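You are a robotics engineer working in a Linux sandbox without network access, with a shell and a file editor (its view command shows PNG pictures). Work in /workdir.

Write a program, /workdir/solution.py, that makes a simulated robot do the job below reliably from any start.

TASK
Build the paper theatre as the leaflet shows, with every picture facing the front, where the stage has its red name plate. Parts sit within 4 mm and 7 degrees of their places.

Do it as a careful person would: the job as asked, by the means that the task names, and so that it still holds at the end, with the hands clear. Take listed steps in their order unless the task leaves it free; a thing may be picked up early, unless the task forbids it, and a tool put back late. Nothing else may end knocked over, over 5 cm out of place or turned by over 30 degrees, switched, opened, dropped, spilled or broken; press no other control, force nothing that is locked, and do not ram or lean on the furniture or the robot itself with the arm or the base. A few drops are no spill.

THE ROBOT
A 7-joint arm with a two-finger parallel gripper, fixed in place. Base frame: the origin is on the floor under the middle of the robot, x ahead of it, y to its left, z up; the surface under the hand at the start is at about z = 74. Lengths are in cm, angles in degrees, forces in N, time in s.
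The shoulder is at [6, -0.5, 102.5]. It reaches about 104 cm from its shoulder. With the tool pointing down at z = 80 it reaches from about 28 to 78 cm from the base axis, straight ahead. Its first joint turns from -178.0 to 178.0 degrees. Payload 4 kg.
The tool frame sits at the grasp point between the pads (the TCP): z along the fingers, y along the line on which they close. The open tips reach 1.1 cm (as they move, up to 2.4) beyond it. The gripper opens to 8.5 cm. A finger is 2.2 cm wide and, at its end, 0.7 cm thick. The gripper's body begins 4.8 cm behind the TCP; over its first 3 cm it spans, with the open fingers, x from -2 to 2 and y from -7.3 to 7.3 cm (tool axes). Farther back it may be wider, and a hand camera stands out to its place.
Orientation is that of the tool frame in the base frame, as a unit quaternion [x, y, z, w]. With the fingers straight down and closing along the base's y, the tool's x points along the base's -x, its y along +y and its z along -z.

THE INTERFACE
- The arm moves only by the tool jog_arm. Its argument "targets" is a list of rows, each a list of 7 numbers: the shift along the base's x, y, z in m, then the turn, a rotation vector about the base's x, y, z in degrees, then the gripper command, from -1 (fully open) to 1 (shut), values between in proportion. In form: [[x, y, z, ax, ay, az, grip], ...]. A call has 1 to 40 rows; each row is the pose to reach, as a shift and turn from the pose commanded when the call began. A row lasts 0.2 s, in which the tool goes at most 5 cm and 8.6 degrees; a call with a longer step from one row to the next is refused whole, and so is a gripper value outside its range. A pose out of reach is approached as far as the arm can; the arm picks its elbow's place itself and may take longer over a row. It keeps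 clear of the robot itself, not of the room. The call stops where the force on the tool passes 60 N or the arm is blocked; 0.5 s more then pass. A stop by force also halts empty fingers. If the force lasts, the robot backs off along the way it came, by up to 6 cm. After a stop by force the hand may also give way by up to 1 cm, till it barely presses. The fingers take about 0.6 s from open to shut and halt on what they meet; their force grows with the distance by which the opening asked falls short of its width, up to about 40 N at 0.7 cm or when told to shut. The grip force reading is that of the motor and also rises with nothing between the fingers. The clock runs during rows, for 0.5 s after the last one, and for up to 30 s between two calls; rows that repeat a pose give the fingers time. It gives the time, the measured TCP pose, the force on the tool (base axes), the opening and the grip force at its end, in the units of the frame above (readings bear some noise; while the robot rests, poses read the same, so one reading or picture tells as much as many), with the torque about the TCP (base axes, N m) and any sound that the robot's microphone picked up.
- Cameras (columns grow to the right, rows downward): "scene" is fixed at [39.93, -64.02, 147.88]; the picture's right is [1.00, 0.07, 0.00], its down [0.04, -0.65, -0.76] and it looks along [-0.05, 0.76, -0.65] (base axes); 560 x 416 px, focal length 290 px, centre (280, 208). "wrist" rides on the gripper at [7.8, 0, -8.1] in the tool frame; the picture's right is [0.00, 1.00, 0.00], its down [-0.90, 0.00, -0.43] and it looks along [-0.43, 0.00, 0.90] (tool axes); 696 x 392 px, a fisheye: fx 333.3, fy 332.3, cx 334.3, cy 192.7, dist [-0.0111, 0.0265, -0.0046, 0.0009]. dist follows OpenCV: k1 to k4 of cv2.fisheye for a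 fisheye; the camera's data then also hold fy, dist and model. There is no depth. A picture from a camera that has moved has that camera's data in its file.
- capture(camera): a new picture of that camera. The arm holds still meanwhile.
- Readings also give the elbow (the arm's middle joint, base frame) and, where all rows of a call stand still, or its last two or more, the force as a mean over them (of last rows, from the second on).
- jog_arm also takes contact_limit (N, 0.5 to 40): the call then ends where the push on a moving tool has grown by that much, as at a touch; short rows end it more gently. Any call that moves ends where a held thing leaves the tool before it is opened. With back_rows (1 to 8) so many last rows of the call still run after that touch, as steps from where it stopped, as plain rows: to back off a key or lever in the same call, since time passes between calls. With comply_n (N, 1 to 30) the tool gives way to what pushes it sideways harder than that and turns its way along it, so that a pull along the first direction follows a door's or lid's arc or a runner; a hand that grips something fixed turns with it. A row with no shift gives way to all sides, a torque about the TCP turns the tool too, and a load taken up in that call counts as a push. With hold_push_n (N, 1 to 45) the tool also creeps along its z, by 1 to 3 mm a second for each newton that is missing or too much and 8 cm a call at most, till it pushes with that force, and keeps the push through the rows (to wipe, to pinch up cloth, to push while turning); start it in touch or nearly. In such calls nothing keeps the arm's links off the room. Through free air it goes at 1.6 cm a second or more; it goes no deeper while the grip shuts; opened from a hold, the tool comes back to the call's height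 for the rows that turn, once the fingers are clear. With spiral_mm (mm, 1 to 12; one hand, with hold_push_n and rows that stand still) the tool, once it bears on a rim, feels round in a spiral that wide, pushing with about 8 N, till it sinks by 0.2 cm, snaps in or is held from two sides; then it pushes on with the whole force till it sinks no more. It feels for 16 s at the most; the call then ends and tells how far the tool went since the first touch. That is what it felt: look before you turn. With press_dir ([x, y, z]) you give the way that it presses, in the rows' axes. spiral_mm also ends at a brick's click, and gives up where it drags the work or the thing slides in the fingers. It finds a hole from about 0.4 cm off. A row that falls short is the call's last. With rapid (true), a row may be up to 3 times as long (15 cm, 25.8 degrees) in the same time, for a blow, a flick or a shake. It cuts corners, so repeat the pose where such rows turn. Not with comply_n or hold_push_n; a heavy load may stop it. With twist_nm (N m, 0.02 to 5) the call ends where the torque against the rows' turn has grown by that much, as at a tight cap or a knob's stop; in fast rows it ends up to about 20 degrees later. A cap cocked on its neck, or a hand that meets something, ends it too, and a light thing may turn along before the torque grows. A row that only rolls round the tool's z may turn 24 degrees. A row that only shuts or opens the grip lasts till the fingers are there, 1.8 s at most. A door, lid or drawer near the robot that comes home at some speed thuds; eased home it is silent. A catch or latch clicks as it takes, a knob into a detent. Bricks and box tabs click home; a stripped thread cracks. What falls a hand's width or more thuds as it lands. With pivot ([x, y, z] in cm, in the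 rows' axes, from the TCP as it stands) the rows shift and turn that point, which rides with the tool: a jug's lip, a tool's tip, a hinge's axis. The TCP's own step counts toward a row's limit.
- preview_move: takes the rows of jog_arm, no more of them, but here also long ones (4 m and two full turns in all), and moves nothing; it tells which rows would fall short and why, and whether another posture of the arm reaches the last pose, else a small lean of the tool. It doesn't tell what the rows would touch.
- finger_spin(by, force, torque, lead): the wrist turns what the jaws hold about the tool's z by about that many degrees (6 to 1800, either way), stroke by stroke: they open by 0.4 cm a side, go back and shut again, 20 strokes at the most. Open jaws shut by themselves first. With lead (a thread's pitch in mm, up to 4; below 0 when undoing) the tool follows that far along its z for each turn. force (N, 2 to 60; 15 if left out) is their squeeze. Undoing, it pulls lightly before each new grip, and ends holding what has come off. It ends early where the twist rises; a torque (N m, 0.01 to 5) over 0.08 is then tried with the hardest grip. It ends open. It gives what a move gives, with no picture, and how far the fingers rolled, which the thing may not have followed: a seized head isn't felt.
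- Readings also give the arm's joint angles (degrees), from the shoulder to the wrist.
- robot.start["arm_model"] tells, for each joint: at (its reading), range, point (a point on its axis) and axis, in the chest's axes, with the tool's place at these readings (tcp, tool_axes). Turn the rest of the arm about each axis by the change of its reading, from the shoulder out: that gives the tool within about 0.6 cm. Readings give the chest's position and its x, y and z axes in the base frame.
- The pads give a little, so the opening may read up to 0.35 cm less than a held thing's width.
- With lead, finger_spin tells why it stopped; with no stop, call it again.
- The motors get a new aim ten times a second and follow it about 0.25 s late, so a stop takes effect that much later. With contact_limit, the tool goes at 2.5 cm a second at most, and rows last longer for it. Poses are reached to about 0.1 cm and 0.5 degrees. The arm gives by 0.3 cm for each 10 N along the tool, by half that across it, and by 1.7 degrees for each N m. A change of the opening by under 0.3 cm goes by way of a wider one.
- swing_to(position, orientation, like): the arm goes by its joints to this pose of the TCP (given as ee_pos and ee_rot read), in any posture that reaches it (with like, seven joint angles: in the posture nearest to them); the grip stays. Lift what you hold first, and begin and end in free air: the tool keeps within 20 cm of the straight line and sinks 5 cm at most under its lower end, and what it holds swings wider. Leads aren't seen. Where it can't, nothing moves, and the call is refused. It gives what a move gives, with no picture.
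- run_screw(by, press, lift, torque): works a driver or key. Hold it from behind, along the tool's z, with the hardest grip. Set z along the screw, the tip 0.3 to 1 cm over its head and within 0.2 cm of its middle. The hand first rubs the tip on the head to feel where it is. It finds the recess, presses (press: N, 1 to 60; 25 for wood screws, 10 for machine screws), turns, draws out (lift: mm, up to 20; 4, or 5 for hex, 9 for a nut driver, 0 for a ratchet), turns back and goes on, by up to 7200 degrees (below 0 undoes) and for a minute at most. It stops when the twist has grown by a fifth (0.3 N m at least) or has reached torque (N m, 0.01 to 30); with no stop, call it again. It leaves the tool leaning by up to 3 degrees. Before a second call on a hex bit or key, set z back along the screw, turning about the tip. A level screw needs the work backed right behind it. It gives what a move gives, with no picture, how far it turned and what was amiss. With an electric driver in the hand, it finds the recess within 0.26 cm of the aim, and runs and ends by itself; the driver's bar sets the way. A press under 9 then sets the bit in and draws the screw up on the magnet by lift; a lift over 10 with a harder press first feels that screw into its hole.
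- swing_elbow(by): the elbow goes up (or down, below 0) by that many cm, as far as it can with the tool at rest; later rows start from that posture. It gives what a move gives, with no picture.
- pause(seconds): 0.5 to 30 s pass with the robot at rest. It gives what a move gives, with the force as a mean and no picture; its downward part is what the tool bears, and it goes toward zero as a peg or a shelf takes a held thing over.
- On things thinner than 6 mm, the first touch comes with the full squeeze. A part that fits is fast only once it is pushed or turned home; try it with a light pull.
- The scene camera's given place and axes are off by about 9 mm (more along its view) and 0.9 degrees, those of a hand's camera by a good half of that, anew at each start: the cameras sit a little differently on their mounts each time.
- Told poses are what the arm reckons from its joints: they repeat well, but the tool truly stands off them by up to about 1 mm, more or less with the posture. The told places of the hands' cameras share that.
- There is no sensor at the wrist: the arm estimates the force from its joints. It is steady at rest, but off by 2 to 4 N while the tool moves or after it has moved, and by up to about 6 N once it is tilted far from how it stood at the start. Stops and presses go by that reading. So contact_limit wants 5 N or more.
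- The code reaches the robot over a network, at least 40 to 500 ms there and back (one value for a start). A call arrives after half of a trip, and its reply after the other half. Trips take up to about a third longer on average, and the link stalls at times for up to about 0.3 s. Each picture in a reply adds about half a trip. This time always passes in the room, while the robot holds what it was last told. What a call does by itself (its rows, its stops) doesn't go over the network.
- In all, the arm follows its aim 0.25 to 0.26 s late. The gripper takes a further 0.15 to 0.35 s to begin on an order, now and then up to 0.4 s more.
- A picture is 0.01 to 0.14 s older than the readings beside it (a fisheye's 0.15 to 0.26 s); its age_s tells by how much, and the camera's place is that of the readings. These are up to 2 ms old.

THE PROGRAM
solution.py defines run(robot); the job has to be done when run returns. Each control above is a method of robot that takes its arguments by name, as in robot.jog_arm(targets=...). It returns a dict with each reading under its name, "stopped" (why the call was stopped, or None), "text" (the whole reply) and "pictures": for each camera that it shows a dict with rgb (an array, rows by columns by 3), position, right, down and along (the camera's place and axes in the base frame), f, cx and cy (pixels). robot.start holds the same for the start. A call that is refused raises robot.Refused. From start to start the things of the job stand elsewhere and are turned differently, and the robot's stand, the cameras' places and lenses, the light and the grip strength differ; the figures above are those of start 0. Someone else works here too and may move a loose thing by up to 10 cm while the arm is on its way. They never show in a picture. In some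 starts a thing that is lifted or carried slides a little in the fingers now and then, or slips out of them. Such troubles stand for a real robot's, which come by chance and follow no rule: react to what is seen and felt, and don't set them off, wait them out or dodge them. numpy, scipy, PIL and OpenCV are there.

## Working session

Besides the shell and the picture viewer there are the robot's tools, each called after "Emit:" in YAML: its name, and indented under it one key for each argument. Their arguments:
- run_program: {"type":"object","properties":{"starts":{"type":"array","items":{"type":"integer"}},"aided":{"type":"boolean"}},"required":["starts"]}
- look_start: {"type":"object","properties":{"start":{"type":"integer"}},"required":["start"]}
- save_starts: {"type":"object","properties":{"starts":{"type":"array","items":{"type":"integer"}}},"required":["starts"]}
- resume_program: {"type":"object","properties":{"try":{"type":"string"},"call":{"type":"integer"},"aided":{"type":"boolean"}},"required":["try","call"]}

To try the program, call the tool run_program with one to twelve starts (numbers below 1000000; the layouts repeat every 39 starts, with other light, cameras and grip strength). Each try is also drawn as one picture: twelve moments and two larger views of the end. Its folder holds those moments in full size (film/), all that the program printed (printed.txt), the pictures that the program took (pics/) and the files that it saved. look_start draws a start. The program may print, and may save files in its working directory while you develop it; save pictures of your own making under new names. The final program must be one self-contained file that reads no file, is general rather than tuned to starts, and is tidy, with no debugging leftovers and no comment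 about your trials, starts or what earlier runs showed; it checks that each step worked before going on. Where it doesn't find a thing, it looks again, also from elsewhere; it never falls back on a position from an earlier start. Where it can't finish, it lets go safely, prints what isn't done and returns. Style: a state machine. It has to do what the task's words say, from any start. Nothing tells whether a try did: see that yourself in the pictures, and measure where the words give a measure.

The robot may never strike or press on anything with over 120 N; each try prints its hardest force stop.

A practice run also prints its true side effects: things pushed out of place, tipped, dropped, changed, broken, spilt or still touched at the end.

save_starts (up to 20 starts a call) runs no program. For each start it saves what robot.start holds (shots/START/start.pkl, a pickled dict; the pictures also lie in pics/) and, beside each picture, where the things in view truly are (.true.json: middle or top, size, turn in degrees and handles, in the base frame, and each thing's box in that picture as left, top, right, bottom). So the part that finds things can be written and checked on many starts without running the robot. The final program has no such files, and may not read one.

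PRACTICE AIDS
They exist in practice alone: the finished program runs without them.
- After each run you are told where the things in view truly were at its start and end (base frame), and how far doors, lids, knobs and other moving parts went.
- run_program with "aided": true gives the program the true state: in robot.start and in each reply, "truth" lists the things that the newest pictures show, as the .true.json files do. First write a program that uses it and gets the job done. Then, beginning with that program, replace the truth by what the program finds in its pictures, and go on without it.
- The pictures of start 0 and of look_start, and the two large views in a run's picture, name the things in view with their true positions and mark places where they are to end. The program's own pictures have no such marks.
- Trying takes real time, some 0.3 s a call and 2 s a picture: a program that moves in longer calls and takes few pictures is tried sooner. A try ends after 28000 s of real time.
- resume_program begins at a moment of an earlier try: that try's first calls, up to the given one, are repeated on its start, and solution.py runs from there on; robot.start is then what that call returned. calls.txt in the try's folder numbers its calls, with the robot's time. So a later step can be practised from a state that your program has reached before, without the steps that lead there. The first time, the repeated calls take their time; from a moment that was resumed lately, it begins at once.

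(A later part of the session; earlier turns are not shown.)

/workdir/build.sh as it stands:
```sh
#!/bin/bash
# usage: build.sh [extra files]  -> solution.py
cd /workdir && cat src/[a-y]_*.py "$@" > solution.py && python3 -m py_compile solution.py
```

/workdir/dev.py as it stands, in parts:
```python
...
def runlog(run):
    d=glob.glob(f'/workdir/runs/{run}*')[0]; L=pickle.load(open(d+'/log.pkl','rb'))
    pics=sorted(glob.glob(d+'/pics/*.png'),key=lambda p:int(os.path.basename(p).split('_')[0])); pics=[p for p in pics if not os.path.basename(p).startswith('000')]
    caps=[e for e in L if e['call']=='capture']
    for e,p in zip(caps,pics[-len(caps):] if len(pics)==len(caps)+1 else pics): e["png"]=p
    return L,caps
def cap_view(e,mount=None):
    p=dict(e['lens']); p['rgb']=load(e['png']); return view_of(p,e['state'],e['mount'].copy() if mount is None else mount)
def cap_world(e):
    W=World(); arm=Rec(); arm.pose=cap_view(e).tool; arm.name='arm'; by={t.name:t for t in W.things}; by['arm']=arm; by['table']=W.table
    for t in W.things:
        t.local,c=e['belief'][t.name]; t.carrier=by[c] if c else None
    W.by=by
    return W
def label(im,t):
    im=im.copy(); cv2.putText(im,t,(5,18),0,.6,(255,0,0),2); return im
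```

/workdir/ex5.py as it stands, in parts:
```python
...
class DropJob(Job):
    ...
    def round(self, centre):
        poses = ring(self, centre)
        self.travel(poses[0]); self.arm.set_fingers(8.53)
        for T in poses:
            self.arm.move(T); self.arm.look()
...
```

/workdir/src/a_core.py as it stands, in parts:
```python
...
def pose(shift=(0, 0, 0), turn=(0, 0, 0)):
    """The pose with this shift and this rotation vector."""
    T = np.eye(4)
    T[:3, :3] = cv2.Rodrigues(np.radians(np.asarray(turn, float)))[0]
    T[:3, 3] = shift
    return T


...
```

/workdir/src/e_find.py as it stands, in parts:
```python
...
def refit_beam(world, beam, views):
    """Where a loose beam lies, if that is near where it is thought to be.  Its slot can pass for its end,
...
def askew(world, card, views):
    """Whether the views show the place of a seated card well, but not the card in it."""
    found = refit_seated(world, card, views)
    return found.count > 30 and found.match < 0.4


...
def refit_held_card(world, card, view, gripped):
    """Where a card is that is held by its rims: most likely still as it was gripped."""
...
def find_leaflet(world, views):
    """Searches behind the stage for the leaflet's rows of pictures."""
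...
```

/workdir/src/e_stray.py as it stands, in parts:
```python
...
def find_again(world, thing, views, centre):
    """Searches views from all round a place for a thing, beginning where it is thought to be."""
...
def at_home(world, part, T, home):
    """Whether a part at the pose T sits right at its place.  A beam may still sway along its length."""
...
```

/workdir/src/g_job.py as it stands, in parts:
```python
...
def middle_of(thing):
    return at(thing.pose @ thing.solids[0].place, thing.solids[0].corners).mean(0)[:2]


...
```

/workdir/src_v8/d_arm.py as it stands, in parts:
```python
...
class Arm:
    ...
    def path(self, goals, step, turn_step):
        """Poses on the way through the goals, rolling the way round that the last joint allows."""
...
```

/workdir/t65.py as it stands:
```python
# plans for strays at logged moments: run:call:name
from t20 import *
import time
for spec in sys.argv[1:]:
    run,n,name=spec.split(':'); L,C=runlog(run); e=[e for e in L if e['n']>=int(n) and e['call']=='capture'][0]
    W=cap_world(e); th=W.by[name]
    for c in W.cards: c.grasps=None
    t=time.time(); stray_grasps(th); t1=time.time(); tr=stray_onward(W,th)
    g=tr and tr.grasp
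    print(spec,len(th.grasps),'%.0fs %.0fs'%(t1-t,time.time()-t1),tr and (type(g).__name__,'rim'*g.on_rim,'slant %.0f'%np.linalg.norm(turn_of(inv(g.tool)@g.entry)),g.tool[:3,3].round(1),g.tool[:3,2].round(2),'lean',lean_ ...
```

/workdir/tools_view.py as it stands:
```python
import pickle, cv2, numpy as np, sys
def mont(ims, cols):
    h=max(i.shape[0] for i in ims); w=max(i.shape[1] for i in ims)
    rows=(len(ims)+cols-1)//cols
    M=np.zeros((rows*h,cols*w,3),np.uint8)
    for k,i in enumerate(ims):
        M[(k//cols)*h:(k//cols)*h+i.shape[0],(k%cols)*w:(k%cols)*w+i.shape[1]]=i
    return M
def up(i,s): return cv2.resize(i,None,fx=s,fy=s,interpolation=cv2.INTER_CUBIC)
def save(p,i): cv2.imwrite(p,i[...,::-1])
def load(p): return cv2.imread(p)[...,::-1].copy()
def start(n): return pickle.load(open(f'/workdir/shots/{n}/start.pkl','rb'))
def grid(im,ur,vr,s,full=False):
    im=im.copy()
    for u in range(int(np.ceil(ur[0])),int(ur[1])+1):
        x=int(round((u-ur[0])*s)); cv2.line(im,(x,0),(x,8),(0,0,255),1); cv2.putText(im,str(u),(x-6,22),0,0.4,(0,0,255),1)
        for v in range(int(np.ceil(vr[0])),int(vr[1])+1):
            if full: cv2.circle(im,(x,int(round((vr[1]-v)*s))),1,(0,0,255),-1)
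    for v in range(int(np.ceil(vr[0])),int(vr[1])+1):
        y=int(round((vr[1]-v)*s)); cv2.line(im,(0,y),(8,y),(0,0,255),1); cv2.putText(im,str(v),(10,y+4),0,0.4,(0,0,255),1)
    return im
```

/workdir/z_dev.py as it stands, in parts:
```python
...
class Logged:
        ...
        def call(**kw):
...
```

```bash
cd /workdir && export OMP_NUM_THREADS=1 OPENBLAS_NUM_THREADS=1; cat > t77.py <<'E'
from rings import *
L,C=runlog('034_start171'); V=[cap_view(e) for e in C[:4]]; W=cap_world(C[14]); old=W.leaflet.pose
print('leaflet',np.abs(find_leaflet(W,[cap_view(e,C[14]['mount']) for e in C[:8]]).pose-old).max().round(2))
R=[e for e in C if e['tag']=='inspect'][:6]; W=cap_world(R[-1]); V=[cap_view(e) for e in R]
print([askew(W,c,V) for c in W.cards[:-1]],[at_home(W,W.crest,find_again(W,W.crest,V,middle_of(W.crest)).pose,W.stage.pose@W.crest.seat)])
print(refit_beam(W,W.beams[0],V).match)
L,C=runlog('043_start186'); e=[e for e in C if e['n']==205][0]; W=cap_world(e); c=W.by['left tree']; print(refit_held_card(W,c,cap_view(e),c.local).match)
E
(timeout 150 python3 t18.py 2 15 > v/p1.txt 2>&1; timeout 100 python3 t77.py >> v/p1.txt 2>&1) & (timeout 100 python3 t67.py "037_start184:67:armchair" > v/p2.txt 2>&1; timeout 100 python3 t65.py "037_start186:496:arch" >> v/p2.txt 2>&1); wait; cut -c1-220 v/p1.txt; cut -c1-220 v/p2.txt | tail -8
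```

```text
The theatre is built.
2 calls 232 rows 1900 ['s:o', 's:u']  []
The theatre is built.
15 calls 258 rows 1888 ['f:f', 'f:f', 'f:o', 'f:u']  []
leaflet 0.0
[np.False_, np.False_, np.False_, np.False_, np.False_, np.False_, np.False_, np.False_, np.False_, np.False_, np.False_] [np.True_]
0.7674299625165624
0.9134887777842008
037_start184:67:armchair centre [16. 42.] 10s match 0.77 {((12.5, 44.3, 78.3), 13)}
    0.48 0.74 0.64 266 [12.5, 44.4, 78.2] 13
    0.48 0.74 0.64 266 [12.5, 44.4, 78.2] 13
    0.48 0.74 0.64 266 [12.5, 44.4, 78.2] 13
    0.48 0.74 0.64 266 [12.5, 44.4, 78.2] 13
037_start186:496:arch 22582 6s 35s ('Grasp', 'rim', 'slant 0', array([-1.2,  1.8, 11.7]), array([-0., -1., -0.]), 'lean', array([0., 0.]), 'table', False, np.float64(22.4), np.float64(4.2))
```

```bash
cd /workdir && ./build.sh && cp solution.py final_v1.py && md5sum solution.py
```

```text
86e4966f75f2c73cbd33b683480d0170  solution.py
```

Emit:
run_program:
  starts: [191,192,193,194]

```text
start 191: the program ran to its end; ended at 1093 s after 632 calls; force stops 0; side effects: none; picture: runs/044_start191/film.png
truly, at the start (base frame, cm): theatre stage middle [53.4, 4.7, 75.3], turned -96.0 degrees; fountain figure middle [40.8, 30.9, 78.2], turned -91.0 degrees; armchair figure middle [40.9, 37.3, 78.0], turned -91.0 degrees; flower urn figure middle [46.8, 30.8, 78.0], turned -91.0 degrees; dancer figure middle [46.9, 37.2, 78.7], turned -91.0 degrees; footlight strip middle [52.8, 33.9, 76.7], turned -91.0 degrees; garden backdrop middle [61.0, -21.0, 81.2], turned -90.0 degrees; tree wing middle [47.6, -15.9, 81.0], turned -90.0 degrees; tree wing middle [47.6, -26.1, 81.0], turned -90.0 degrees; column wing middle [40.8, -15.3, 81.0], turned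 -90.0 degrees; column wing middle [40.8, -26.7, 81.0], turned -90.0 degrees; stage arch middle [54.2, -21.0, 81.2], turned -90.0 degrees; roof beam middle [44.1, 26.0, 75.9], turned -91.0 degrees; roof beam middle [37.7, 14.5, 75.6], turned -179.0 degrees; roof crest middle [59.3, 29.6, 77.2], turned -91.0 degrees; figure board middle [49.3, 29.8, 74.9], turned -91.0 degrees
truly, at the end (base frame, cm): theatre stage middle [53.2, 4.6, 75.3], turned -96.0 degrees; fountain figure middle [57.3, 4.2, 78.7], turned -96.0 degrees; armchair figure middle [54.8, 7.0, 78.4], turned -96.0 degrees; flower urn figure middle [54.3, 2.0, 78.4], turned -96.0 degrees; dancer figure middle [51.6, 4.8, 79.2], turned -96.0 degrees; footlight strip middle [46.0, 5.4, 77.1], turned -96.0 degrees; garden backdrop middle [60.1, 4.0, 81.6], turned -96.0 degrees; tree wing middle [58.0, 10.9, 81.4], turned -96.0 degrees; tree wing middle [56.6, -2.5, 81.4], turned -96.0 degrees; column wing middle [55.3, 11.7, 81.4], turned -96.0 degrees; column wing middle [53.8, -2.8, 81.4], turned -96.0 degrees; stage arch middle [48.8, 5.1, 81.6], turned -96.0 degrees; roof beam middle [53.5, -3.7, 87.7], turned -96.0 degrees; roof beam middle [55.3, 12.7, 87.7], turned -95.0 degrees; roof crest middle [50.1, 4.9, 89.7], turned -96.0 degrees; leaflet middle [76.8, 1.3, 87.3], turned -93.0 degrees
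The fountain has slipped out of the fingers.
The fountain has slipped out of the fingers.
The left column has slipped out of the fingers.
The roof does not sit right.
The theatre is built.

start 192: the program ran to its end; ended at 719 s after 389 calls; force stops 0; side effects: none; picture: runs/044_start192/film.png
truly, at the start (base frame, cm): theatre stage middle [50.3, 8.1, 75.3], turned 0.0 degrees; fountain figure middle [41.2, 35.2, 78.2], turned -87.0 degrees; armchair figure middle [40.9, 41.6, 78.0], turned -87.0 degrees; flower urn figure middle [47.2, 35.5, 78.0], turned -87.0 degrees; dancer figure middle [46.9, 41.8, 78.7], turned -87.0 degrees; footlight strip middle [53.0, 38.9, 76.7], turned -87.0 degrees; garden backdrop middle [60.8, -14.5, 81.2], turned -87.0 degrees; tree wing middle [47.1, -10.2, 81.0], turned -87.0 degrees; tree wing middle [47.7, -20.4, 81.0], turned -87.0 degrees; column wing middle [40.3, -10.0, 81.0], turned -87.0 degrees; column wing middle [40.9, -21.4, 81.0], turned -87.0 degrees; stage arch middle [53.9, -14.9, 81.2], turned -87.0 degrees; roof beam middle [76.3, 48.9, 75.1], turned -114.0 degrees; roof beam middle [46.7, 24.5, 75.9], turned -87.0 degrees; roof crest middle [59.7, 35.0, 77.2], turned -87.0 degrees; scenery board middle [50.8, -15.1, 74.9], turned -87.0 degrees
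truly, at the end (base frame, cm): theatre stage middle [50.3, 8.1, 75.3], turned 0.0 degrees; fountain figure middle [50.3, 12.3, 78.7], turned 0.0 degrees; armchair figure middle [47.7, 9.5, 78.4], turned -1.0 degrees; flower urn figure middle [52.8, 9.5, 78.4], turned -1.0 degrees; dancer figure middle [50.3, 6.5, 79.2], turned 0.0 degrees; footlight strip middle [50.3, 0.9, 77.1], turned 0.0 degrees; garden backdrop middle [50.3, 15.1, 81.6], turned 0.0 degrees; tree wing middle [43.6, 12.3, 81.4], turned 0.0 degrees; tree wing middle [57.1, 12.2, 81.4], turned 0.0 degrees; column wing middle [43.0, 9.5, 81.4], turned 0.0 degrees; column wing middle [57.6, 9.5, 81.4], turned -1.0 degrees; stage arch middle [50.3, 3.7, 81.6], turned 0.0 degrees; roof beam middle [42.1, 9.4, 87.7], turned 0.0 degrees; roof beam middle [58.5, 9.3, 87.7], turned 0.0 degrees; roof crest middle [50.3, 5.1, 89.7], turned 0.0 degrees; scenery board middle [50.8, -15.1, 74.9], turned -87.0 degrees
The theatre is built.

start 193: the program ran to its end; ended at 564 s after 366 calls; force stops 0; side effects: none; picture: runs/044_start193/film.png
truly, at the start (base frame, cm): theatre stage middle [58.6, 15.3, 75.3], turned -88.0 degrees; fountain figure middle [46.8, 45.8, 78.2], turned -91.0 degrees; armchair figure middle [46.9, 52.2, 78.0], turned -91.0 degrees; flower urn figure middle [52.8, 45.7, 78.0], turned -91.0 degrees; dancer figure middle [52.9, 52.1, 78.7], turned -91.0 degrees; footlight strip middle [58.8, 48.8, 76.7], turned -91.0 degrees; garden backdrop middle [64.4, -10.9, 81.2], turned -91.0 degrees; tree wing middle [51.1, -5.6, 81.0], turned -91.0 degrees; tree wing middle [50.9, -15.8, 81.0], turned -91.0 degrees; column wing middle [44.3, -4.8, 81.0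], turned -91.0 degrees; column wing middle [44.1, -16.2, 81.0], turned -91.0 degrees; stage arch middle [57.5, -10.8, 81.2], turned -91.0 degrees; roof beam middle [44.3, 14.4, 75.1], turned 30.0 degrees; roof beam middle [51.7, 34.8, 75.9], turned -91.0 degrees; roof crest middle [65.3, 44.6, 77.2], turned -91.0 degrees; figure board middle [55.3, 44.7, 74.9], turned -91.0 degrees
truly, at the end (base frame, cm): theatre stage middle [58.6, 15.3, 75.3], turned -88.0 degrees; fountain figure middle [62.9, 15.5, 78.7], turned -88.0 degrees; flower urn figure middle [60.1, 12.8, 78.4], turned -88.0 degrees; dancer figure middle [57.1, 15.3, 79.2], turned -88.0 degrees; footlight strip middle [51.4, 15.1, 77.1], turned -88.0 degrees; garden backdrop middle [65.7, 15.6, 81.6], turned -88.0 degrees; tree wing middle [62.6, 22.2, 81.4], turned -88.0 degrees; tree wing middle [63.1, 8.8, 81.4], turned -88.0 degrees; column wing middle [59.8, 22.7, 81.4], turned -88.0 degrees; column wing middle [60.3, 8.1, 81.4], turned -88.0 degrees; stage arch middle [54.3, 15.2, 81.6], turned -88.0 degrees; roof beam middle [60.2, 7.2, 87.7], turned -88.0 degrees; roof beam middle [59.7, 23.6, 87.7], turned -88.0 degrees; roof crest middle [55.7, 15.3, 89.7], turned -88.0 degrees; scenery board middle [54.4, -10.7, 74.9], turned -91.0 degrees; leaflet middle [80.6, 10.9, 87.3], turned -93.0 degrees
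The theatre is built.

start 194: the program ran to its end; ended at 631 s after 389 calls; force stops 0; side effects: none; picture: runs/044_start194/film.png
truly, at the start (base frame, cm): theatre stage middle [54.4, 8.7, 75.3], turned -87.0 degrees; fountain figure middle [43.4, 37.3, 78.2], turned -90.0 degrees; armchair figure middle [43.4, 43.7, 78.0], turned -90.0 degrees; flower urn figure middle [49.4, 37.4, 78.0], turned -90.0 degrees; dancer figure middle [49.4, 43.7, 78.7], turned -90.0 degrees; footlight strip middle [55.4, 40.5, 76.7], turned -90.0 degrees; garden backdrop middle [61.1, -16.0, 81.2], turned -90.0 degrees; tree wing middle [47.6, -10.9, 81.0], turned -90.0 degrees; tree wing middle [47.6, -21.1, 81.0], turned -90.0 degrees; column wing middle [40.8, -10.3, 81.0], turned -90.0 degrees; column wing middle [40.8, -21.7, 81.0], turned -90.0 degrees; stage arch middle [54.2, -16.0, 81.2], turned -90.0 degrees; roof beam middle [38.1, 14.1, 75.1], turned -158.0 degrees; roof beam middle [64.2, 36.3, 75.9], turned -179.0 degrees; roof crest middle [61.9, 36.4, 77.2], turned -90.0 degrees; scenery board middle [51.0, -16.0, 74.9], turned -90.0 degrees
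truly, at the end (base frame, cm): theatre stage middle [54.4, 8.7, 75.3], turned -87.0 degrees; fountain figure middle [58.6, 8.8, 78.7], turned -87.0 degrees; armchair figure middle [55.6, 11.3, 78.4], turned -88.0 degrees; flower urn figure middle [55.9, 6.2, 78.4], turned -87.0 degrees; dancer figure middle [52.8, 8.6, 79.2], turned -87.0 degrees; footlight strip middle [47.2, 8.3, 77.1], turned -87.0 degrees; garden backdrop middle [61.4, 9.0, 81.6], turned -87.0 degrees; tree wing middle [58.3, 15.6, 81.4], turned -87.0 degrees; tree wing middle [58.9, 2.2, 81.4], turned -87.0 degrees; column wing middle [55.4, 16.1, 81.4], turned -87.0 degrees; column wing middle [56.1, 1.4, 81.4], turned -87.0 degrees; stage arch middle [50.0, 8.5, 81.6], turned -87.0 degrees; roof beam middle [56.1, 0.6, 87.7], turned -87.0 degrees; roof beam middle [55.3, 16.9, 87.7], turned -87.0 degrees; roof crest middle [51.4, 8.6, 89.7], turned -87.0 degrees; scenery board middle [50.8, -16.0, 74.9], turned -90.0 degrees
The first beam has slipped out of the fingers.
The theatre is built.
```

```bash
cd /workdir && python3 chk.py <<'E'
191: theatre stage middle [53.2, 4.6, 75.3], turned -96.0 degrees; fountain figure middle [57.3, 4.2, 78.7], turned -96.0 degrees; armchair figure middle [54.8, 7.0, 78.4], turned -96.0 degrees; flower urn figure middle [54.3, 2.0, 78.4], turned -96.0 degrees; dancer figure middle [51.6, 4.8, 79.2], turned -96.0 degrees; footlight strip middle [46.0, 5.4, 77.1], turned -96.0 degrees; garden backdrop middle [60.1, 4.0, 81.6], turned -96.0 degrees; tree wing middle [58.0, 10.9, 81.4], turned -96.0 degrees; tree wing middle [56.6, -2.5, 81.4], turned -96.0 degrees; column wing middle [55.3, 11.7, 81.4], turned -96.0 degrees; column wing middle [53.8, -2.8, 81.4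], turned -96.0 degrees; stage arch middle [48.8, 5.1, 81.6], turned -96.0 degrees; roof beam middle [53.5, -3.7, 87.7], turned -96.0 degrees; roof beam middle [55.3, 12.7, 87.7], turned -95.0 degrees; roof crest middle [50.1, 4.9, 89.7], turned -96.0 degrees
192: theatre stage middle [50.3, 8.1, 75.3], turned 0.0 degrees; fountain figure middle [50.3, 12.3, 78.7], turned 0.0 degrees; armchair figure middle [47.7, 9.5, 78.4], turned -1.0 degrees; flower urn figure middle [52.8, 9.5, 78.4], turned -1.0 degrees; dancer figure middle [50.3, 6.5, 79.2], turned 0.0 degrees; footlight strip middle [50.3, 0.9, 77.1], turned 0.0 degrees; garden backdrop middle [50.3, 15.1, 81.6], turned 0.0 degrees; tree wing middle [43.6, 12.3, 81.4], turned 0.0 degrees; tree wing middle [57.1, 12.2, 81.4], turned 0.0 degrees; column wing middle [43.0, 9.5, 81.4], turned 0.0 degrees; column wing middle [57.6, 9.5, 81.4], turned -1.0 degrees; stage arch middle [50.3, 3.7, 81.6], turned 0.0 degrees; roof beam middle [42.1, 9.4, 87.7], turned 0.0 degrees; roof beam middle [58.5, 9.3, 87.7], turned 0.0 degrees; roof crest middle [50.3, 5.1, 89.7], turned 0.0 degrees
193: theatre stage middle [58.6, 15.3, 75.3], turned -88.0 degrees; fountain figure middle [62.9, 15.5, 78.7], turned -88.0 degrees; flower urn figure middle [60.1, 12.8, 78.4], turned -88.0 degrees; dancer figure middle [57.1, 15.3, 79.2], turned -88.0 degrees; footlight strip middle [51.4, 15.1, 77.1], turned -88.0 degrees; garden backdrop middle [65.7, 15.6, 81.6], turned -88.0 degrees; tree wing middle [62.6, 22.2, 81.4], turned -88.0 degrees; tree wing middle [63.1, 8.8, 81.4], turned -88.0 degrees; column wing middle [59.8, 22.7, 81.4], turned -88.0 degrees; column wing middle [60.3, 8.1, 81.4], turned -88.0 degrees; stage arch middle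 [54.3, 15.2, 81.6], turned -88.0 degrees; roof beam middle [60.2, 7.2, 87.7], turned -88.0 degrees; roof beam middle [59.7, 23.6, 87.7], turned -88.0 degrees; roof crest middle [55.7, 15.3, 89.7], turned -88.0 degrees
194: theatre stage middle [54.4, 8.7, 75.3], turned -87.0 degrees; fountain figure middle [58.6, 8.8, 78.7], turned -87.0 degrees; armchair figure middle [55.6, 11.3, 78.4], turned -88.0 degrees; flower urn figure middle [55.9, 6.2, 78.4], turned -87.0 degrees; dancer figure middle [52.8, 8.6, 79.2], turned -87.0 degrees; footlight strip middle [47.2, 8.3, 77.1], turned -87.0 degrees; garden backdrop middle [61.4, 9.0, 81.6], turned -87.0 degrees; tree wing middle [58.3, 15.6, 81.4], turned -87.0 degrees; tree wing middle [58.9, 2.2, 81.4], turned -87.0 degrees; column wing middle [55.4, 16.1, 81.4], turned -87.0 degrees; column wing middle [56.1, 1.4, 81.4], turned -87.0 degrees; stage arch middle [50.0, 8.5, 81.6], turned -87.0 degrees; roof beam middle [56.1, 0.6, 87.7], turned -87.0 degrees; roof beam middle [55.3, 16.9, 87.7], turned -87.0 degrees; roof crest middle [51.4, 8.6, 89.7], turned -87.0 degrees
E
cat > last.py <<'E'
# last pictures of a run: python3 last.py run count
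from dev import *
run=sys.argv[1]; n=int(sys.argv[2]); skip=int(sys.argv[3]) if len(sys.argv)>3 else 0
P=sorted(glob.glob(f'/workdir/runs/{run}/pics/*wrist.png'),key=lambda p:int(os.path.basename(p).split('_')[0])); P=P[len(P)-n-skip:len(P)-skip]
save('v/a.png',mont([label(up(load(p)[0:330,150:520],1.2),os.path.basename(p)[:4]) for p in P],3))
E
export OMP_NUM_THREADS=1; python3 last.py 044_start193 6; tail -62 runs/044_start191/calls.txt | awk '{printf "%s:%s:%s ",$1,$2,substr($4,1,3)}'
```

```text
191: theatre 14 parts; worst 0.15 cm (garden backdrop); worst turn 1 OK
192: theatre 14 parts; worst 0.14 cm (tree wing); worst turn 1 OK
193: theatre 13 parts; worst 0.14 cm (roof crest); worst turn 0 CHECK
194: theatre 14 parts; worst 0.12 cm (fountain figure); worst turn 1 OK
571:987.0:cap 572:989.8:jog 573:990.0:cap 574:992.8:jog 575:993.0:cap 576:995.8:jog 577:996.0:cap 578:998.8:jog 579:999.1:cap 580:1013.6:jog 581:1015.3:jog 582:1015.5:cap 583:1017.1:jog 584:1017.3:cap 585:1020.3:jog 586:1021.9:jog 587:1023.8:jog 588:1024.0:cap 589:1025.8:jog 590:1026.0:cap 591:1027.5:jog 592:1027.7:cap 593:1029.8:jog 594:1030.0:cap 595:1031.5:jog 596:1031.7:cap 597:1034.5:jog 598:1035.8:jog 599:1037.5:jog 600:1039.4:jog 601:1042.9:jog 602:1044.8:jog 603:1046.1:jog 604:1046.3:cap 605:1049.1:jog 606:1049.3:cap 607:1052.1:jog 608:1052.3:cap 609:1055.1:jog 610:1055.3:cap 611:1058.1:jog 612:1058.3:cap 613:1061.1:jog 614:1061.3:cap 615:1064.1:jog 616:1066.2:swi 617:1067.2:jog 618:1068.4:jog 619:1068.6:cap 620:1071.4:jog 621:1071.7:cap 622:1074.5:jog 623:1074.7:cap 624:1077.5:jog 625:1077.7:cap 626:1080.5:jog 627:1080.7:cap 628:1083.5:jog 629:1083.7:cap 630:1089.1:jog 631:1091.2:swi 632:1093.1:jog 
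```

View /workdir/v/a.png

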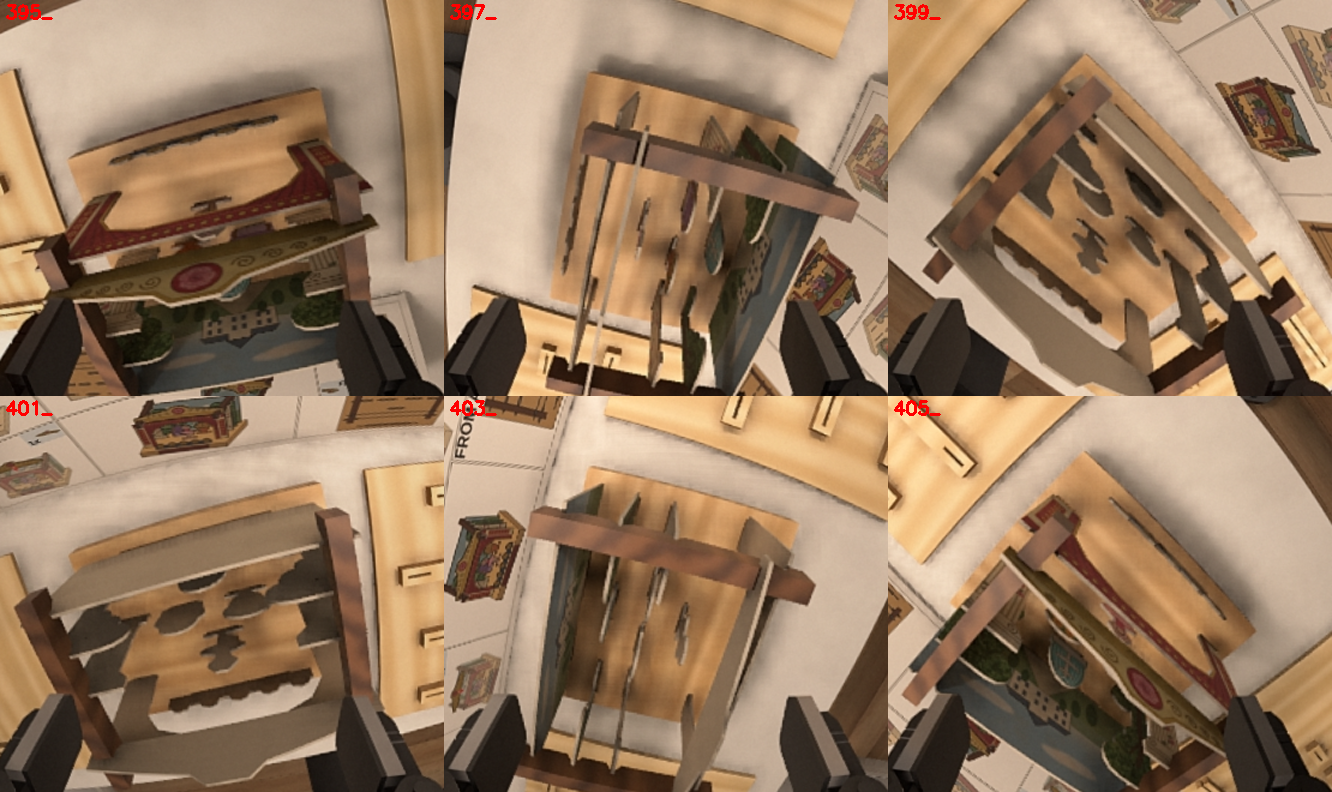

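Emit:
run_program:
  starts: [195,196,197,198,199,200]

```text
start 195: the program ran to its end; ended at 791 s after 427 calls; force stops 0; side effects: none; picture: runs/045_start195/film.png
truly, at the start (base frame, cm): theatre stage middle [57.3, 4.5, 75.3], turned -92.0 degrees; fountain figure middle [48.1, 33.7, 78.2], turned -89.0 degrees; armchair figure middle [48.0, 40.1, 78.0], turned -89.0 degrees; flower urn figure middle [54.1, 33.8, 78.0], turned -89.0 degrees; dancer figure middle [54.0, 40.2, 78.7], turned -89.0 degrees; footlight strip middle [60.1, 37.1, 76.7], turned -89.0 degrees; garden backdrop middle [65.2, -20.6, 81.2], turned -92.0 degrees; tree wing middle [51.9, -15.0, 81.0], turned -92.0 degrees; tree wing middle [51.6, -25.2, 81.0], turned -92.0 degrees; column wing middle [45.1, -14.2, 81.0], turned -92.0 degrees; column wing middle [44.7, -25.6, 81.0], turned -92.0 degrees; stage arch middle [58.3, -20.3, 81.2], turned -92.0 degrees; roof beam middle [40.5, 32.9, 75.1], turned -13.0 degrees; roof beam middle [42.8, 2.4, 75.1], turned 16.0 degrees; roof crest middle [66.7, 33.0, 77.2], turned -89.0 degrees; scenery board middle [55.1, -20.2, 74.9], turned -92.0 degrees
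truly, at the end (base frame, cm): theatre stage middle [57.3, 4.5, 75.3], turned -92.0 degrees; fountain figure middle [61.5, 4.4, 78.7], turned -93.0 degrees; flower urn figure middle [58.6, 1.9, 78.4], turned -93.0 degrees; dancer figure middle [55.7, 4.7, 79.2], turned -92.0 degrees; footlight strip middle [50.1, 4.9, 77.1], turned -92.0 degrees; garden backdrop middle [64.3, 4.3, 81.6], turned -92.0 degrees; tree wing middle [61.8, 11.0, 81.4], turned -93.0 degrees; tree wing middle [61.2, -2.4, 81.4], turned -92.0 degrees; column wing middle [59.0, 11.8, 81.4], turned -93.0 degrees; column wing middle [58.3, -2.8, 81.4], turned -92.0 degrees; stage arch middle [52.9, 4.8, 81.6], turned -92.0 degrees; roof beam middle [58.2, -3.7, 87.7], turned -92.0 degrees; roof beam middle [59.0, 12.7, 87.7], turned -92.0 degrees; roof crest middle [54.3, 4.7, 89.7], turned -93.0 degrees; scenery board middle [55.2, -20.2, 74.9], turned -92.0 degrees
The left tree has slipped out of the fingers.
The first beam is not where it was expected.
The theatre is built.

start 196: the program ran to its end; ended at 524 s after 373 calls; force stops 0; side effects: none; picture: runs/045_start196/film.png
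truly, at the start (base frame, cm): theatre stage middle [63.5, 14.6, 75.3], turned -92.0 degrees; fountain figure middle [52.5, 41.0, 78.2], turned -90.0 degrees; armchair figure middle [52.5, 47.4, 78.0], turned -90.0 degrees; flower urn figure middle [58.5, 41.0, 78.0], turned -90.0 degrees; dancer figure middle [58.5, 47.4, 78.7], turned -90.0 degrees; footlight strip middle [64.5, 44.2, 76.7], turned -90.0 degrees; garden backdrop middle [70.3, -10.9, 81.2], turned -89.0 degrees; tree wing middle [56.7, -6.1, 81.0], turned -89.0 degrees; tree wing middle [57.0, -16.3, 81.0], turned -89.0 degrees; column wing middle [49.9, -5.7, 81.0], turned -89.0 degrees; column wing middle [50.2, -17.1, 81.0], turned -89.0 degrees; stage arch middle [63.4, -11.1, 81.2], turned -89.0 degrees; roof beam middle [57.5, 34.5, 75.9], turned -90.0 degrees; roof beam middle [51.4, 18.0, 75.1], turned 8.0 degrees; roof crest middle [71.0, 40.0, 77.2], turned -90.0 degrees
truly, at the end (base frame, cm): theatre stage middle [63.5, 14.6, 75.3], turned -92.0 degrees; fountain figure middle [67.7, 14.5, 78.7], turned -92.0 degrees; armchair figure middle [65.0, 17.1, 78.4], turned -92.0 degrees; flower urn figure middle [64.9, 12.0, 78.4], turned -92.0 degrees; dancer figure middle [61.9, 14.7, 79.2], turned -92.0 degrees; footlight strip middle [56.3, 14.7, 77.1], turned -92.0 degrees; garden backdrop middle [70.5, 14.3, 81.6], turned -92.0 degrees; tree wing middle [67.9, 21.1, 81.4], turned -92.0 degrees; tree wing middle [67.5, 7.8, 81.4], turned -92.0 degrees; column wing middle [65.1, 21.9, 81.4], turned -92.0 degrees; column wing middle [64.7, 7.3, 81.4], turned -91.0 degrees; stage arch middle [59.1, 14.7, 81.6], turned -92.0 degrees; roof beam middle [65.1, 22.7, 87.7], turned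 -92.0 degrees; roof beam middle [64.6, 6.3, 87.7], turned -92.0 degrees; roof crest middle [60.5, 14.6, 89.7], turned -92.0 degrees; scenery board middle [60.2, -11.1, 74.9], turned -89.0 degrees
The theatre is built.

start 197: the program ran to its end; ended at 677 s after 406 calls; force stops 0; side effects: none; picture: runs/045_start197/film.png
truly, at the start (base frame, cm): theatre stage middle [54.5, 0.3, 75.3], turned 95.0 degrees; fountain figure middle [47.0, 29.2, 78.2], turned -95.0 degrees; armchair figure middle [47.6, 35.5, 78.0], turned -95.0 degrees; flower urn figure middle [53.0, 28.6, 78.0], turned -95.0 degrees; dancer figure middle [53.5, 35.0, 78.7], turned -95.0 degrees; footlight strip middle [59.2, 31.2, 76.7], turned -95.0 degrees; garden backdrop middle [66.1, -26.0, 81.2], turned -90.0 degrees; tree wing middle [52.6, -20.9, 81.0], turned -90.0 degrees; tree wing middle [52.6, -31.1, 81.0], turned -90.0 degrees; column wing middle [45.8, -20.3, 81.0], turned -90.0 degrees; column wing middle [45.8, -31.7, 81.0], turned -90.0 degrees; stage arch middle [59.2, -26.0, 81.2], turned -90.0 degrees; roof beam middle [41.5, 35.6, 75.6], turned -166.0 degrees; roof beam middle [71.7, 33.9, 74.6], turned -22.0 degrees; roof crest middle [65.3, 26.5, 77.2], turned -95.0 degrees; scenery board middle [56.0, -26.0, 74.9], turned -90.0 degrees
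truly, at the end (base frame, cm): theatre stage middle [54.5, 0.3, 75.3], turned 95.0 degrees; fountain figure middle [50.4, 0.0, 78.7], turned 95.0 degrees; armchair figure middle [53.4, -2.3, 78.4], turned 95.0 degrees; flower urn figure middle [52.9, 2.8, 78.4], turned 95.0 degrees; dancer figure middle [56.1, 0.5, 79.2], turned 95.0 degrees; footlight strip middle [61.7, 1.1, 77.1], turned 95.0 degrees; garden backdrop middle [47.6, -0.3, 81.6], turned 95.0 degrees; tree wing middle [51.0, -6.8, 81.4], turned 95.0 degrees; tree wing middle [49.7, 6.7, 81.4], turned 95.0 degrees; column wing middle [53.8, -7.1, 81.4], turned 95.0 degrees; column wing middle [52.4, 7.5, 81.4], turned 96.0 degrees; stage arch middle [58.9, 0.8, 81.6], turned 95.0 degrees; roof beam middle [54.0, -8.0, 87.7], turned 96.0 degrees; roof beam middle [52.4, 8.4, 87.7], turned 96.0 degrees; roof crest middle [57.5, 0.7, 89.7], turned 95.0 degrees
The theatre is built.

start 198: the program ran to its end; ended at 780 s after 386 calls; force stops 0; side effects: pt column r on the floor; picture: runs/045_start198/film.png
truly, at the start (base frame, cm): theatre stage middle [62.5, 5.3, 75.3], turned 89.0 degrees; fountain figure middle [54.1, 31.5, 78.2], turned -91.0 degrees; armchair figure middle [54.2, 37.9, 78.0], turned -91.0 degrees; flower urn figure middle [60.1, 31.5, 78.0], turned -91.0 degrees; dancer figure middle [60.2, 37.9, 78.7], turned -91.0 degrees; footlight strip middle [66.1, 34.6, 76.7], turned -91.0 degrees; garden backdrop middle [69.6, -20.0, 81.2], turned -88.0 degrees; tree wing middle [56.0, -15.4, 81.0], turned -88.0 degrees; tree wing middle [56.4, -25.6, 81.0], turned -88.0 degrees; column wing middle [49.2, -15.1, 81.0], turned -88.0 degrees; column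 wing middle [49.6, -26.5, 81.0], turned -88.0 degrees; stage arch middle [62.7, -20.3, 81.2], turned -88.0 degrees; roof beam middle [46.4, 16.3, 75.1], turned -173.0 degrees; roof beam middle [58.9, 20.6, 75.9], turned -91.0 degrees; roof crest middle [72.5, 30.3, 77.2], turned -91.0 degrees; figure board middle [62.6, 30.4, 74.9], turned -91.0 degrees
truly, at the end (base frame, cm): theatre stage middle [62.5, 5.3, 75.3], turned 89.0 degrees; armchair figure middle [61.0, 2.7, 78.4], turned 89.0 degrees; flower urn figure middle [61.2, 7.9, 78.4], turned 89.0 degrees; dancer figure middle [64.1, 5.2, 79.2], turned 89.0 degrees; footlight strip middle [69.7, 5.1, 77.1], turned 89.0 degrees; garden backdrop middle [55.7, 5.3, 81.6], turned 89.0 degrees; tree wing middle [58.2, -1.4, 81.4], turned 89.0 degrees; tree wing middle [58.4, 12.0, 81.4], turned 89.0 degrees; column wing middle [61.0, -2.1, 81.4], turned 89.0 degrees; column wing middle [45.2, -2.0, 0.1], turned -52.0 degrees; stage arch middle [66.9, 5.1, 81.6], turned 89.0 degrees; roof beam middle [57.9, 25.3, 75.9], turned 89.0 degrees; roof beam middle [57.8, 20.4, 75.9], turned -91.0 degrees; roof crest middle [72.6, 30.2, 77.2], turned -91.0 degrees; scenery board middle [59.6, -20.4, 74.9], turned -88.0 degrees
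The right column has slipped out of the fingers.
Stopped: could not find room for the hand at the next part. Not in place: right column, crest, first beam, second beam.

start 199: the program ran to its end; ended at 580 s after 392 calls; force stops 0; side effects: none; picture: runs/045_start199/film.png
truly, at the start (base frame, cm): theatre stage middle [57.5, 14.3, 75.3], turned -159.0 degrees; fountain figure middle [52.5, 41.0, 78.2], turned -90.0 degrees; armchair figure middle [52.5, 47.4, 78.0], turned -90.0 degrees; flower urn figure middle [58.5, 41.1, 78.0], turned -90.0 degrees; dancer figure middle [58.5, 47.4, 78.7], turned -90.0 degrees; footlight strip middle [64.5, 44.2, 76.7], turned -90.0 degrees; garden backdrop middle [71.0, -11.0, 81.2], turned -90.0 degrees; tree wing middle [57.6, -5.9, 81.0], turned -90.0 degrees; tree wing middle [57.6, -16.1, 81.0], turned -90.0 degrees; column wing middle [50.8, -5.3, 81.0], turned -90.0 degrees; column wing middle [50.8, -16.7, 81.0], turned -90.0 degrees; stage arch middle [64.2, -11.0, 81.2], turned -90.0 degrees; roof beam middle [50.4, 31.9, 75.9], turned -79.0 degrees; roof beam middle [58.8, 60.9, 75.1], turned 64.0 degrees; roof crest middle [71.0, 40.0, 77.2], turned -90.0 degrees; figure board middle [61.0, 40.0, 74.9], turned -90.0 degrees
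truly, at the end (base frame, cm): theatre stage middle [57.5, 14.3, 75.3], turned -159.0 degrees; fountain figure middle [59.1, 10.4, 78.7], turned -159.0 degrees; armchair figure middle [60.4, 13.9, 78.4], turned -159.0 degrees; flower urn figure middle [55.6, 12.0, 78.4], turned -159.0 degrees; footlight strip middle [54.9, 21.0, 77.1], turned -159.0 degrees; garden backdrop middle [60.0, 7.8, 81.6], turned -159.0 degrees; tree wing middle [65.3, 12.8, 81.4], turned -159.0 degrees; tree wing middle [52.8, 8.0, 81.4], turned -159.0 degrees; column wing middle [64.9, 15.6, 81.4], turned -159.0 degrees; column wing middle [51.2, 10.4, 81.4], turned -159.0 degrees; stage arch middle [55.9, 18.4, 81.6], turned -159.0 degrees; roof beam middle [65.6, 16.0, 87.7], turned -159.0 degrees; roof beam middle [50.3, 10.2, 87.7], turned -159.0 degrees; roof crest middle [56.5, 17.1, 89.7], turned -159.0 degrees
The theatre is built.

start 200: the program ran to its end; ended at 1353 s after 439 calls; force stops 0; side effects: none; picture: runs/045_start200/film.png
truly, at the start (base frame, cm): theatre stage middle [46.2, -11.0, 75.3], turned 79.0 degrees; fountain figure middle [41.1, 18.1, 78.2], turned -82.0 degrees; armchair figure middle [40.2, 24.4, 78.0], turned -82.0 degrees; flower urn figure middle [47.1, 18.9, 78.0], turned -82.0 degrees; dancer figure middle [46.2, 25.2, 78.7], turned -82.0 degrees; footlight strip middle [52.6, 22.9, 76.7], turned -82.0 degrees; garden backdrop middle [61.1, -36.0, 81.2], turned -90.0 degrees; tree wing middle [47.6, -30.9, 81.0], turned -90.0 degrees; tree wing middle [47.6, -41.1, 81.0], turned -90.0 degrees; column wing middle [40.8, -30.3, 81.0], turned -90.0 degrees; column wing middle [40.8, -41.7, 81.0], turned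 -90.0 degrees; stage arch middle [54.2, -36.0, 81.2], turned -90.0 degrees; roof beam middle [79.3, 13.5, 75.1], turned -2.0 degrees; roof beam middle [64.4, -11.1, 75.1], turned -175.0 degrees; roof crest middle [59.6, 19.7, 77.2], turned -82.0 degrees; scenery board middle [51.0, -36.0, 74.9], turned -90.0 degrees
truly, at the end (base frame, cm): theatre stage middle [46.0, -11.3, 75.3], turned 80.0 degrees; fountain figure middle [46.7, 0.7, 74.1], turned -120.0 degrees; armchair figure middle [44.2, -13.6, 78.4], turned 80.0 degrees; flower urn figure middle [45.1, -8.5, 78.4], turned 79.0 degrees; dancer figure middle [47.6, -11.6, 79.2], turned 79.0 degrees; footlight strip middle [53.1, -12.6, 77.1], turned 80.0 degrees; garden backdrop middle [39.1, -10.1, 81.6], turned 80.0 degrees; tree wing middle [40.7, -17.1, 81.4], turned 79.0 degrees; tree wing middle [43.1, -3.9, 81.4], turned 80.0 degrees; column wing middle [43.3, -18.2, 81.4], turned 79.0 degrees; column wing middle [46.0, -3.8, 81.4], turned 80.0 degrees; stage arch middle [50.4, -12.1, 81.6], turned 80.0 degrees; roof beam middle [56.4, 16.3, 75.9], turned -173.0 degrees; roof beam middle [45.1, 12.9, 75.9], turned 97.0 degrees; roof crest middle [59.6, 19.6, 77.2], turned -82.0 degrees; figure board middle [49.7, 18.3, 74.9], turned -82.0 degrees
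The fountain has slipped out of the fingers.
The fountain is not where it was expected.
The fountain has slipped out of the fingers.
A move was stopped; backing off.
Stopped: could not find room for the hand at the next part. Not in place: fountain, crest, first beam, second beam.
```

```bash
cd /workdir; head -190 runs/045_start200/calls.txt | tail -160 | awk '{printf "%s:%d%s ",$1,$2,substr($4,1,1)}'; echo; ls runs/045_start200/pics | grep png | tr '\n' ' ' | sed 's/_wrist.png//g'; cat runs/045_start200/pics/000_wrist.json | head -c 600
```

```text
31:73j 32:73c 33:94j 34:95s 35:97j 36:97c 37:99j 38:99c 39:102j 40:104j 41:106j 42:106c 43:112j 44:117j 45:118s 46:119j 47:121j 48:121c 49:124j 50:124c 51:127j 52:127c 53:130j 54:131c 55:133j 56:134c 57:137j 58:137c 59:176j 60:178j 61:181s 62:182j 63:183c 64:185j 65:185c 66:189j 67:191j 68:192j 69:194j 70:196j 71:197j 72:199j 73:203j 74:205j 75:206j 76:207c 77:210j 78:210c 79:213j 80:213c 81:216j 82:216c 83:219j 84:219c 85:222j 86:223c 87:253j 88:255j 89:256j 90:256c 91:259j 92:259c 93:263j 94:265j 95:266j 96:268j 97:270j 98:271j 99:275j 100:277s 101:278j 102:279j 103:280c 104:282j 105:283c 106:286j 107:286c 108:289j 109:289c 110:292j 111:292c 112:295j 113:296c 114:335j 115:336j 116:336c 117:338j 118:339c 119:341j 120:342j 121:345j 122:347s 123:348j 124:349j 125:350c 126:353j 127:353c 128:356j 129:356c 130:359j 131:359c 132:362j 133:362c 134:365j 135:366c 136:399j 137:401j 138:401c 139:403j 140:403c 141:406j 142:408j 143:409j 144:410c 145:415j 146:415c 147:417j 148:417c 149:419j 150:420c 151:422j 152:424j 153:426j 154:460j 155:462j 156:462c 157:464j 158:465c 159:467j 160:469j 161:471j 162:471c 163:479j 164:479c 165:481j 166:481c 167:483j 168:484c 169:486j 170:488j 171:490j 172:514j 173:515j 174:515c 175:517j 176:518c 177:521j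 178:522j 179:524j 180:525c 181:532j 182:533s 183:534c 184:536j 185:536c 186:538j 187:538c 188:540j 189:540c 190:544j 
000_scene.png 000 010 012 015 017 022 025 027 030 033 036 038 041 046 049 054 062 064 067 069 071 074 080 082 096 098 100 102 105 107 112 114 126 129 131 133 135 137 141 143 150 153 155 157 159 161 165 167 171 173 175 177 185 187 191 193 195 197 205 207 211 214 216 218 220 227 231 233 237 240 242 244 246 253 257 259 263 266 268 270 272 278 282 284 288 290 292 294 296 301 305 307 311 313 315 317 319 325 327 329 335 338 340 345 347 349 351 353 358 362 364 368 370 372 374 376 381 385 387 391 393 395 397 399 404 408 410 414 416 418 420 422 427 432 434 438 440 442 444 446 451 456 458 460 462 464 466 471 473 475 477 480 482 {"position": [40.47, -22.27, 112.55], "right": [-0.003, 1.0, -0.0004], "down": [0.9033, 0.0028, 0.4291], "along": [0.4291, 0.0009, -0.9033], "f": 333.3, "cx": 334.3, "cy": 192.7, "fy": 332.3, "dist": [-0.0111, 0.0265, -0.0046, 0.0009], "model": "fisheye", "age_s": 0.234}
```

View /workdir/runs/045_start200/film.png

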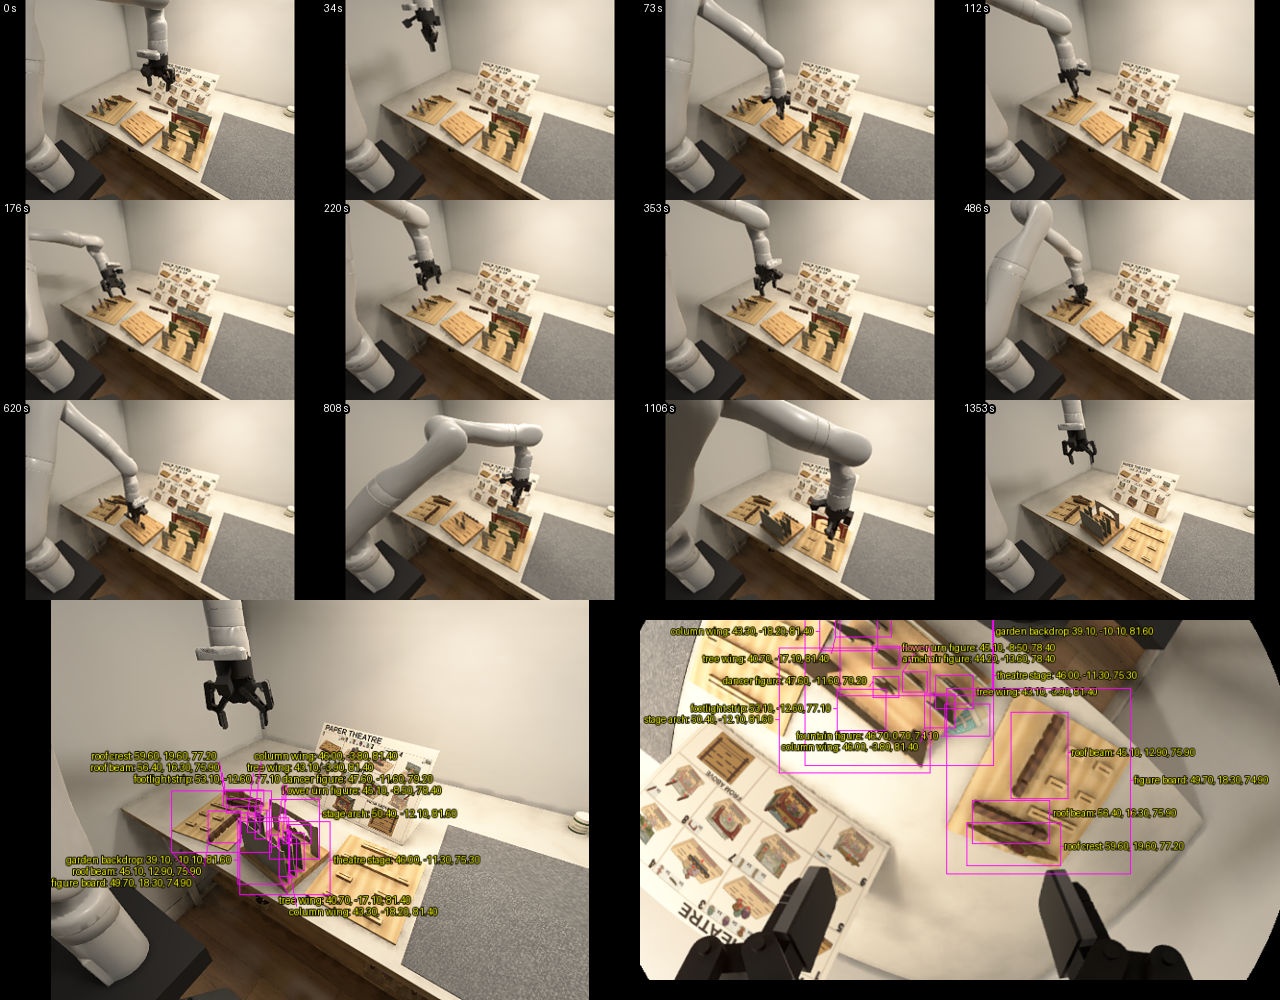

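```bash
cd /workdir && export OMP_NUM_THREADS=1 OPENBLAS_NUM_THREADS=1 && cat > pc.py <<'E'
# pictures of a run by call number: python3 pc.py run cols call..
from dev import *
def by_call(run):
    calls=[int(l.split()[0]) for l in open(f'/workdir/runs/{run}/calls.txt') if 'capture' in l]
    P=sorted(glob.glob(f'/workdir/runs/{run}/pics/*wrist.png'),key=lambda p:int(os.path.basename(p).split('_')[0]))
    return dict(zip(calls,P[-len(calls):]))
if __name__=='__main__':
    B=by_call(sys.argv[1])
    save('v/a.png',mont([label(up(load(B[int(n)])[0:340,130:540],1.05),n) for n in sys.argv[3:]],int(sys.argv[2])))
E
python3 pc.py 045_start200 4 48 54 63 65 76 82 90 92 103 109 116 118 125 129 131 135; sed -n 38,48p runs/045_start200/calls.txt
```

```text
38 99.7 s capture
39 102.9 s jog_arm
40 104.7 s jog_arm
41 106.6 s jog_arm
42 106.9 s capture
43 112.4 s jog_arm
44 117.0 s jog_arm
45 118.1 s swing_elbow
46 119.7 s jog_arm
47 121.1 s jog_arm
48 121.3 s capture
```

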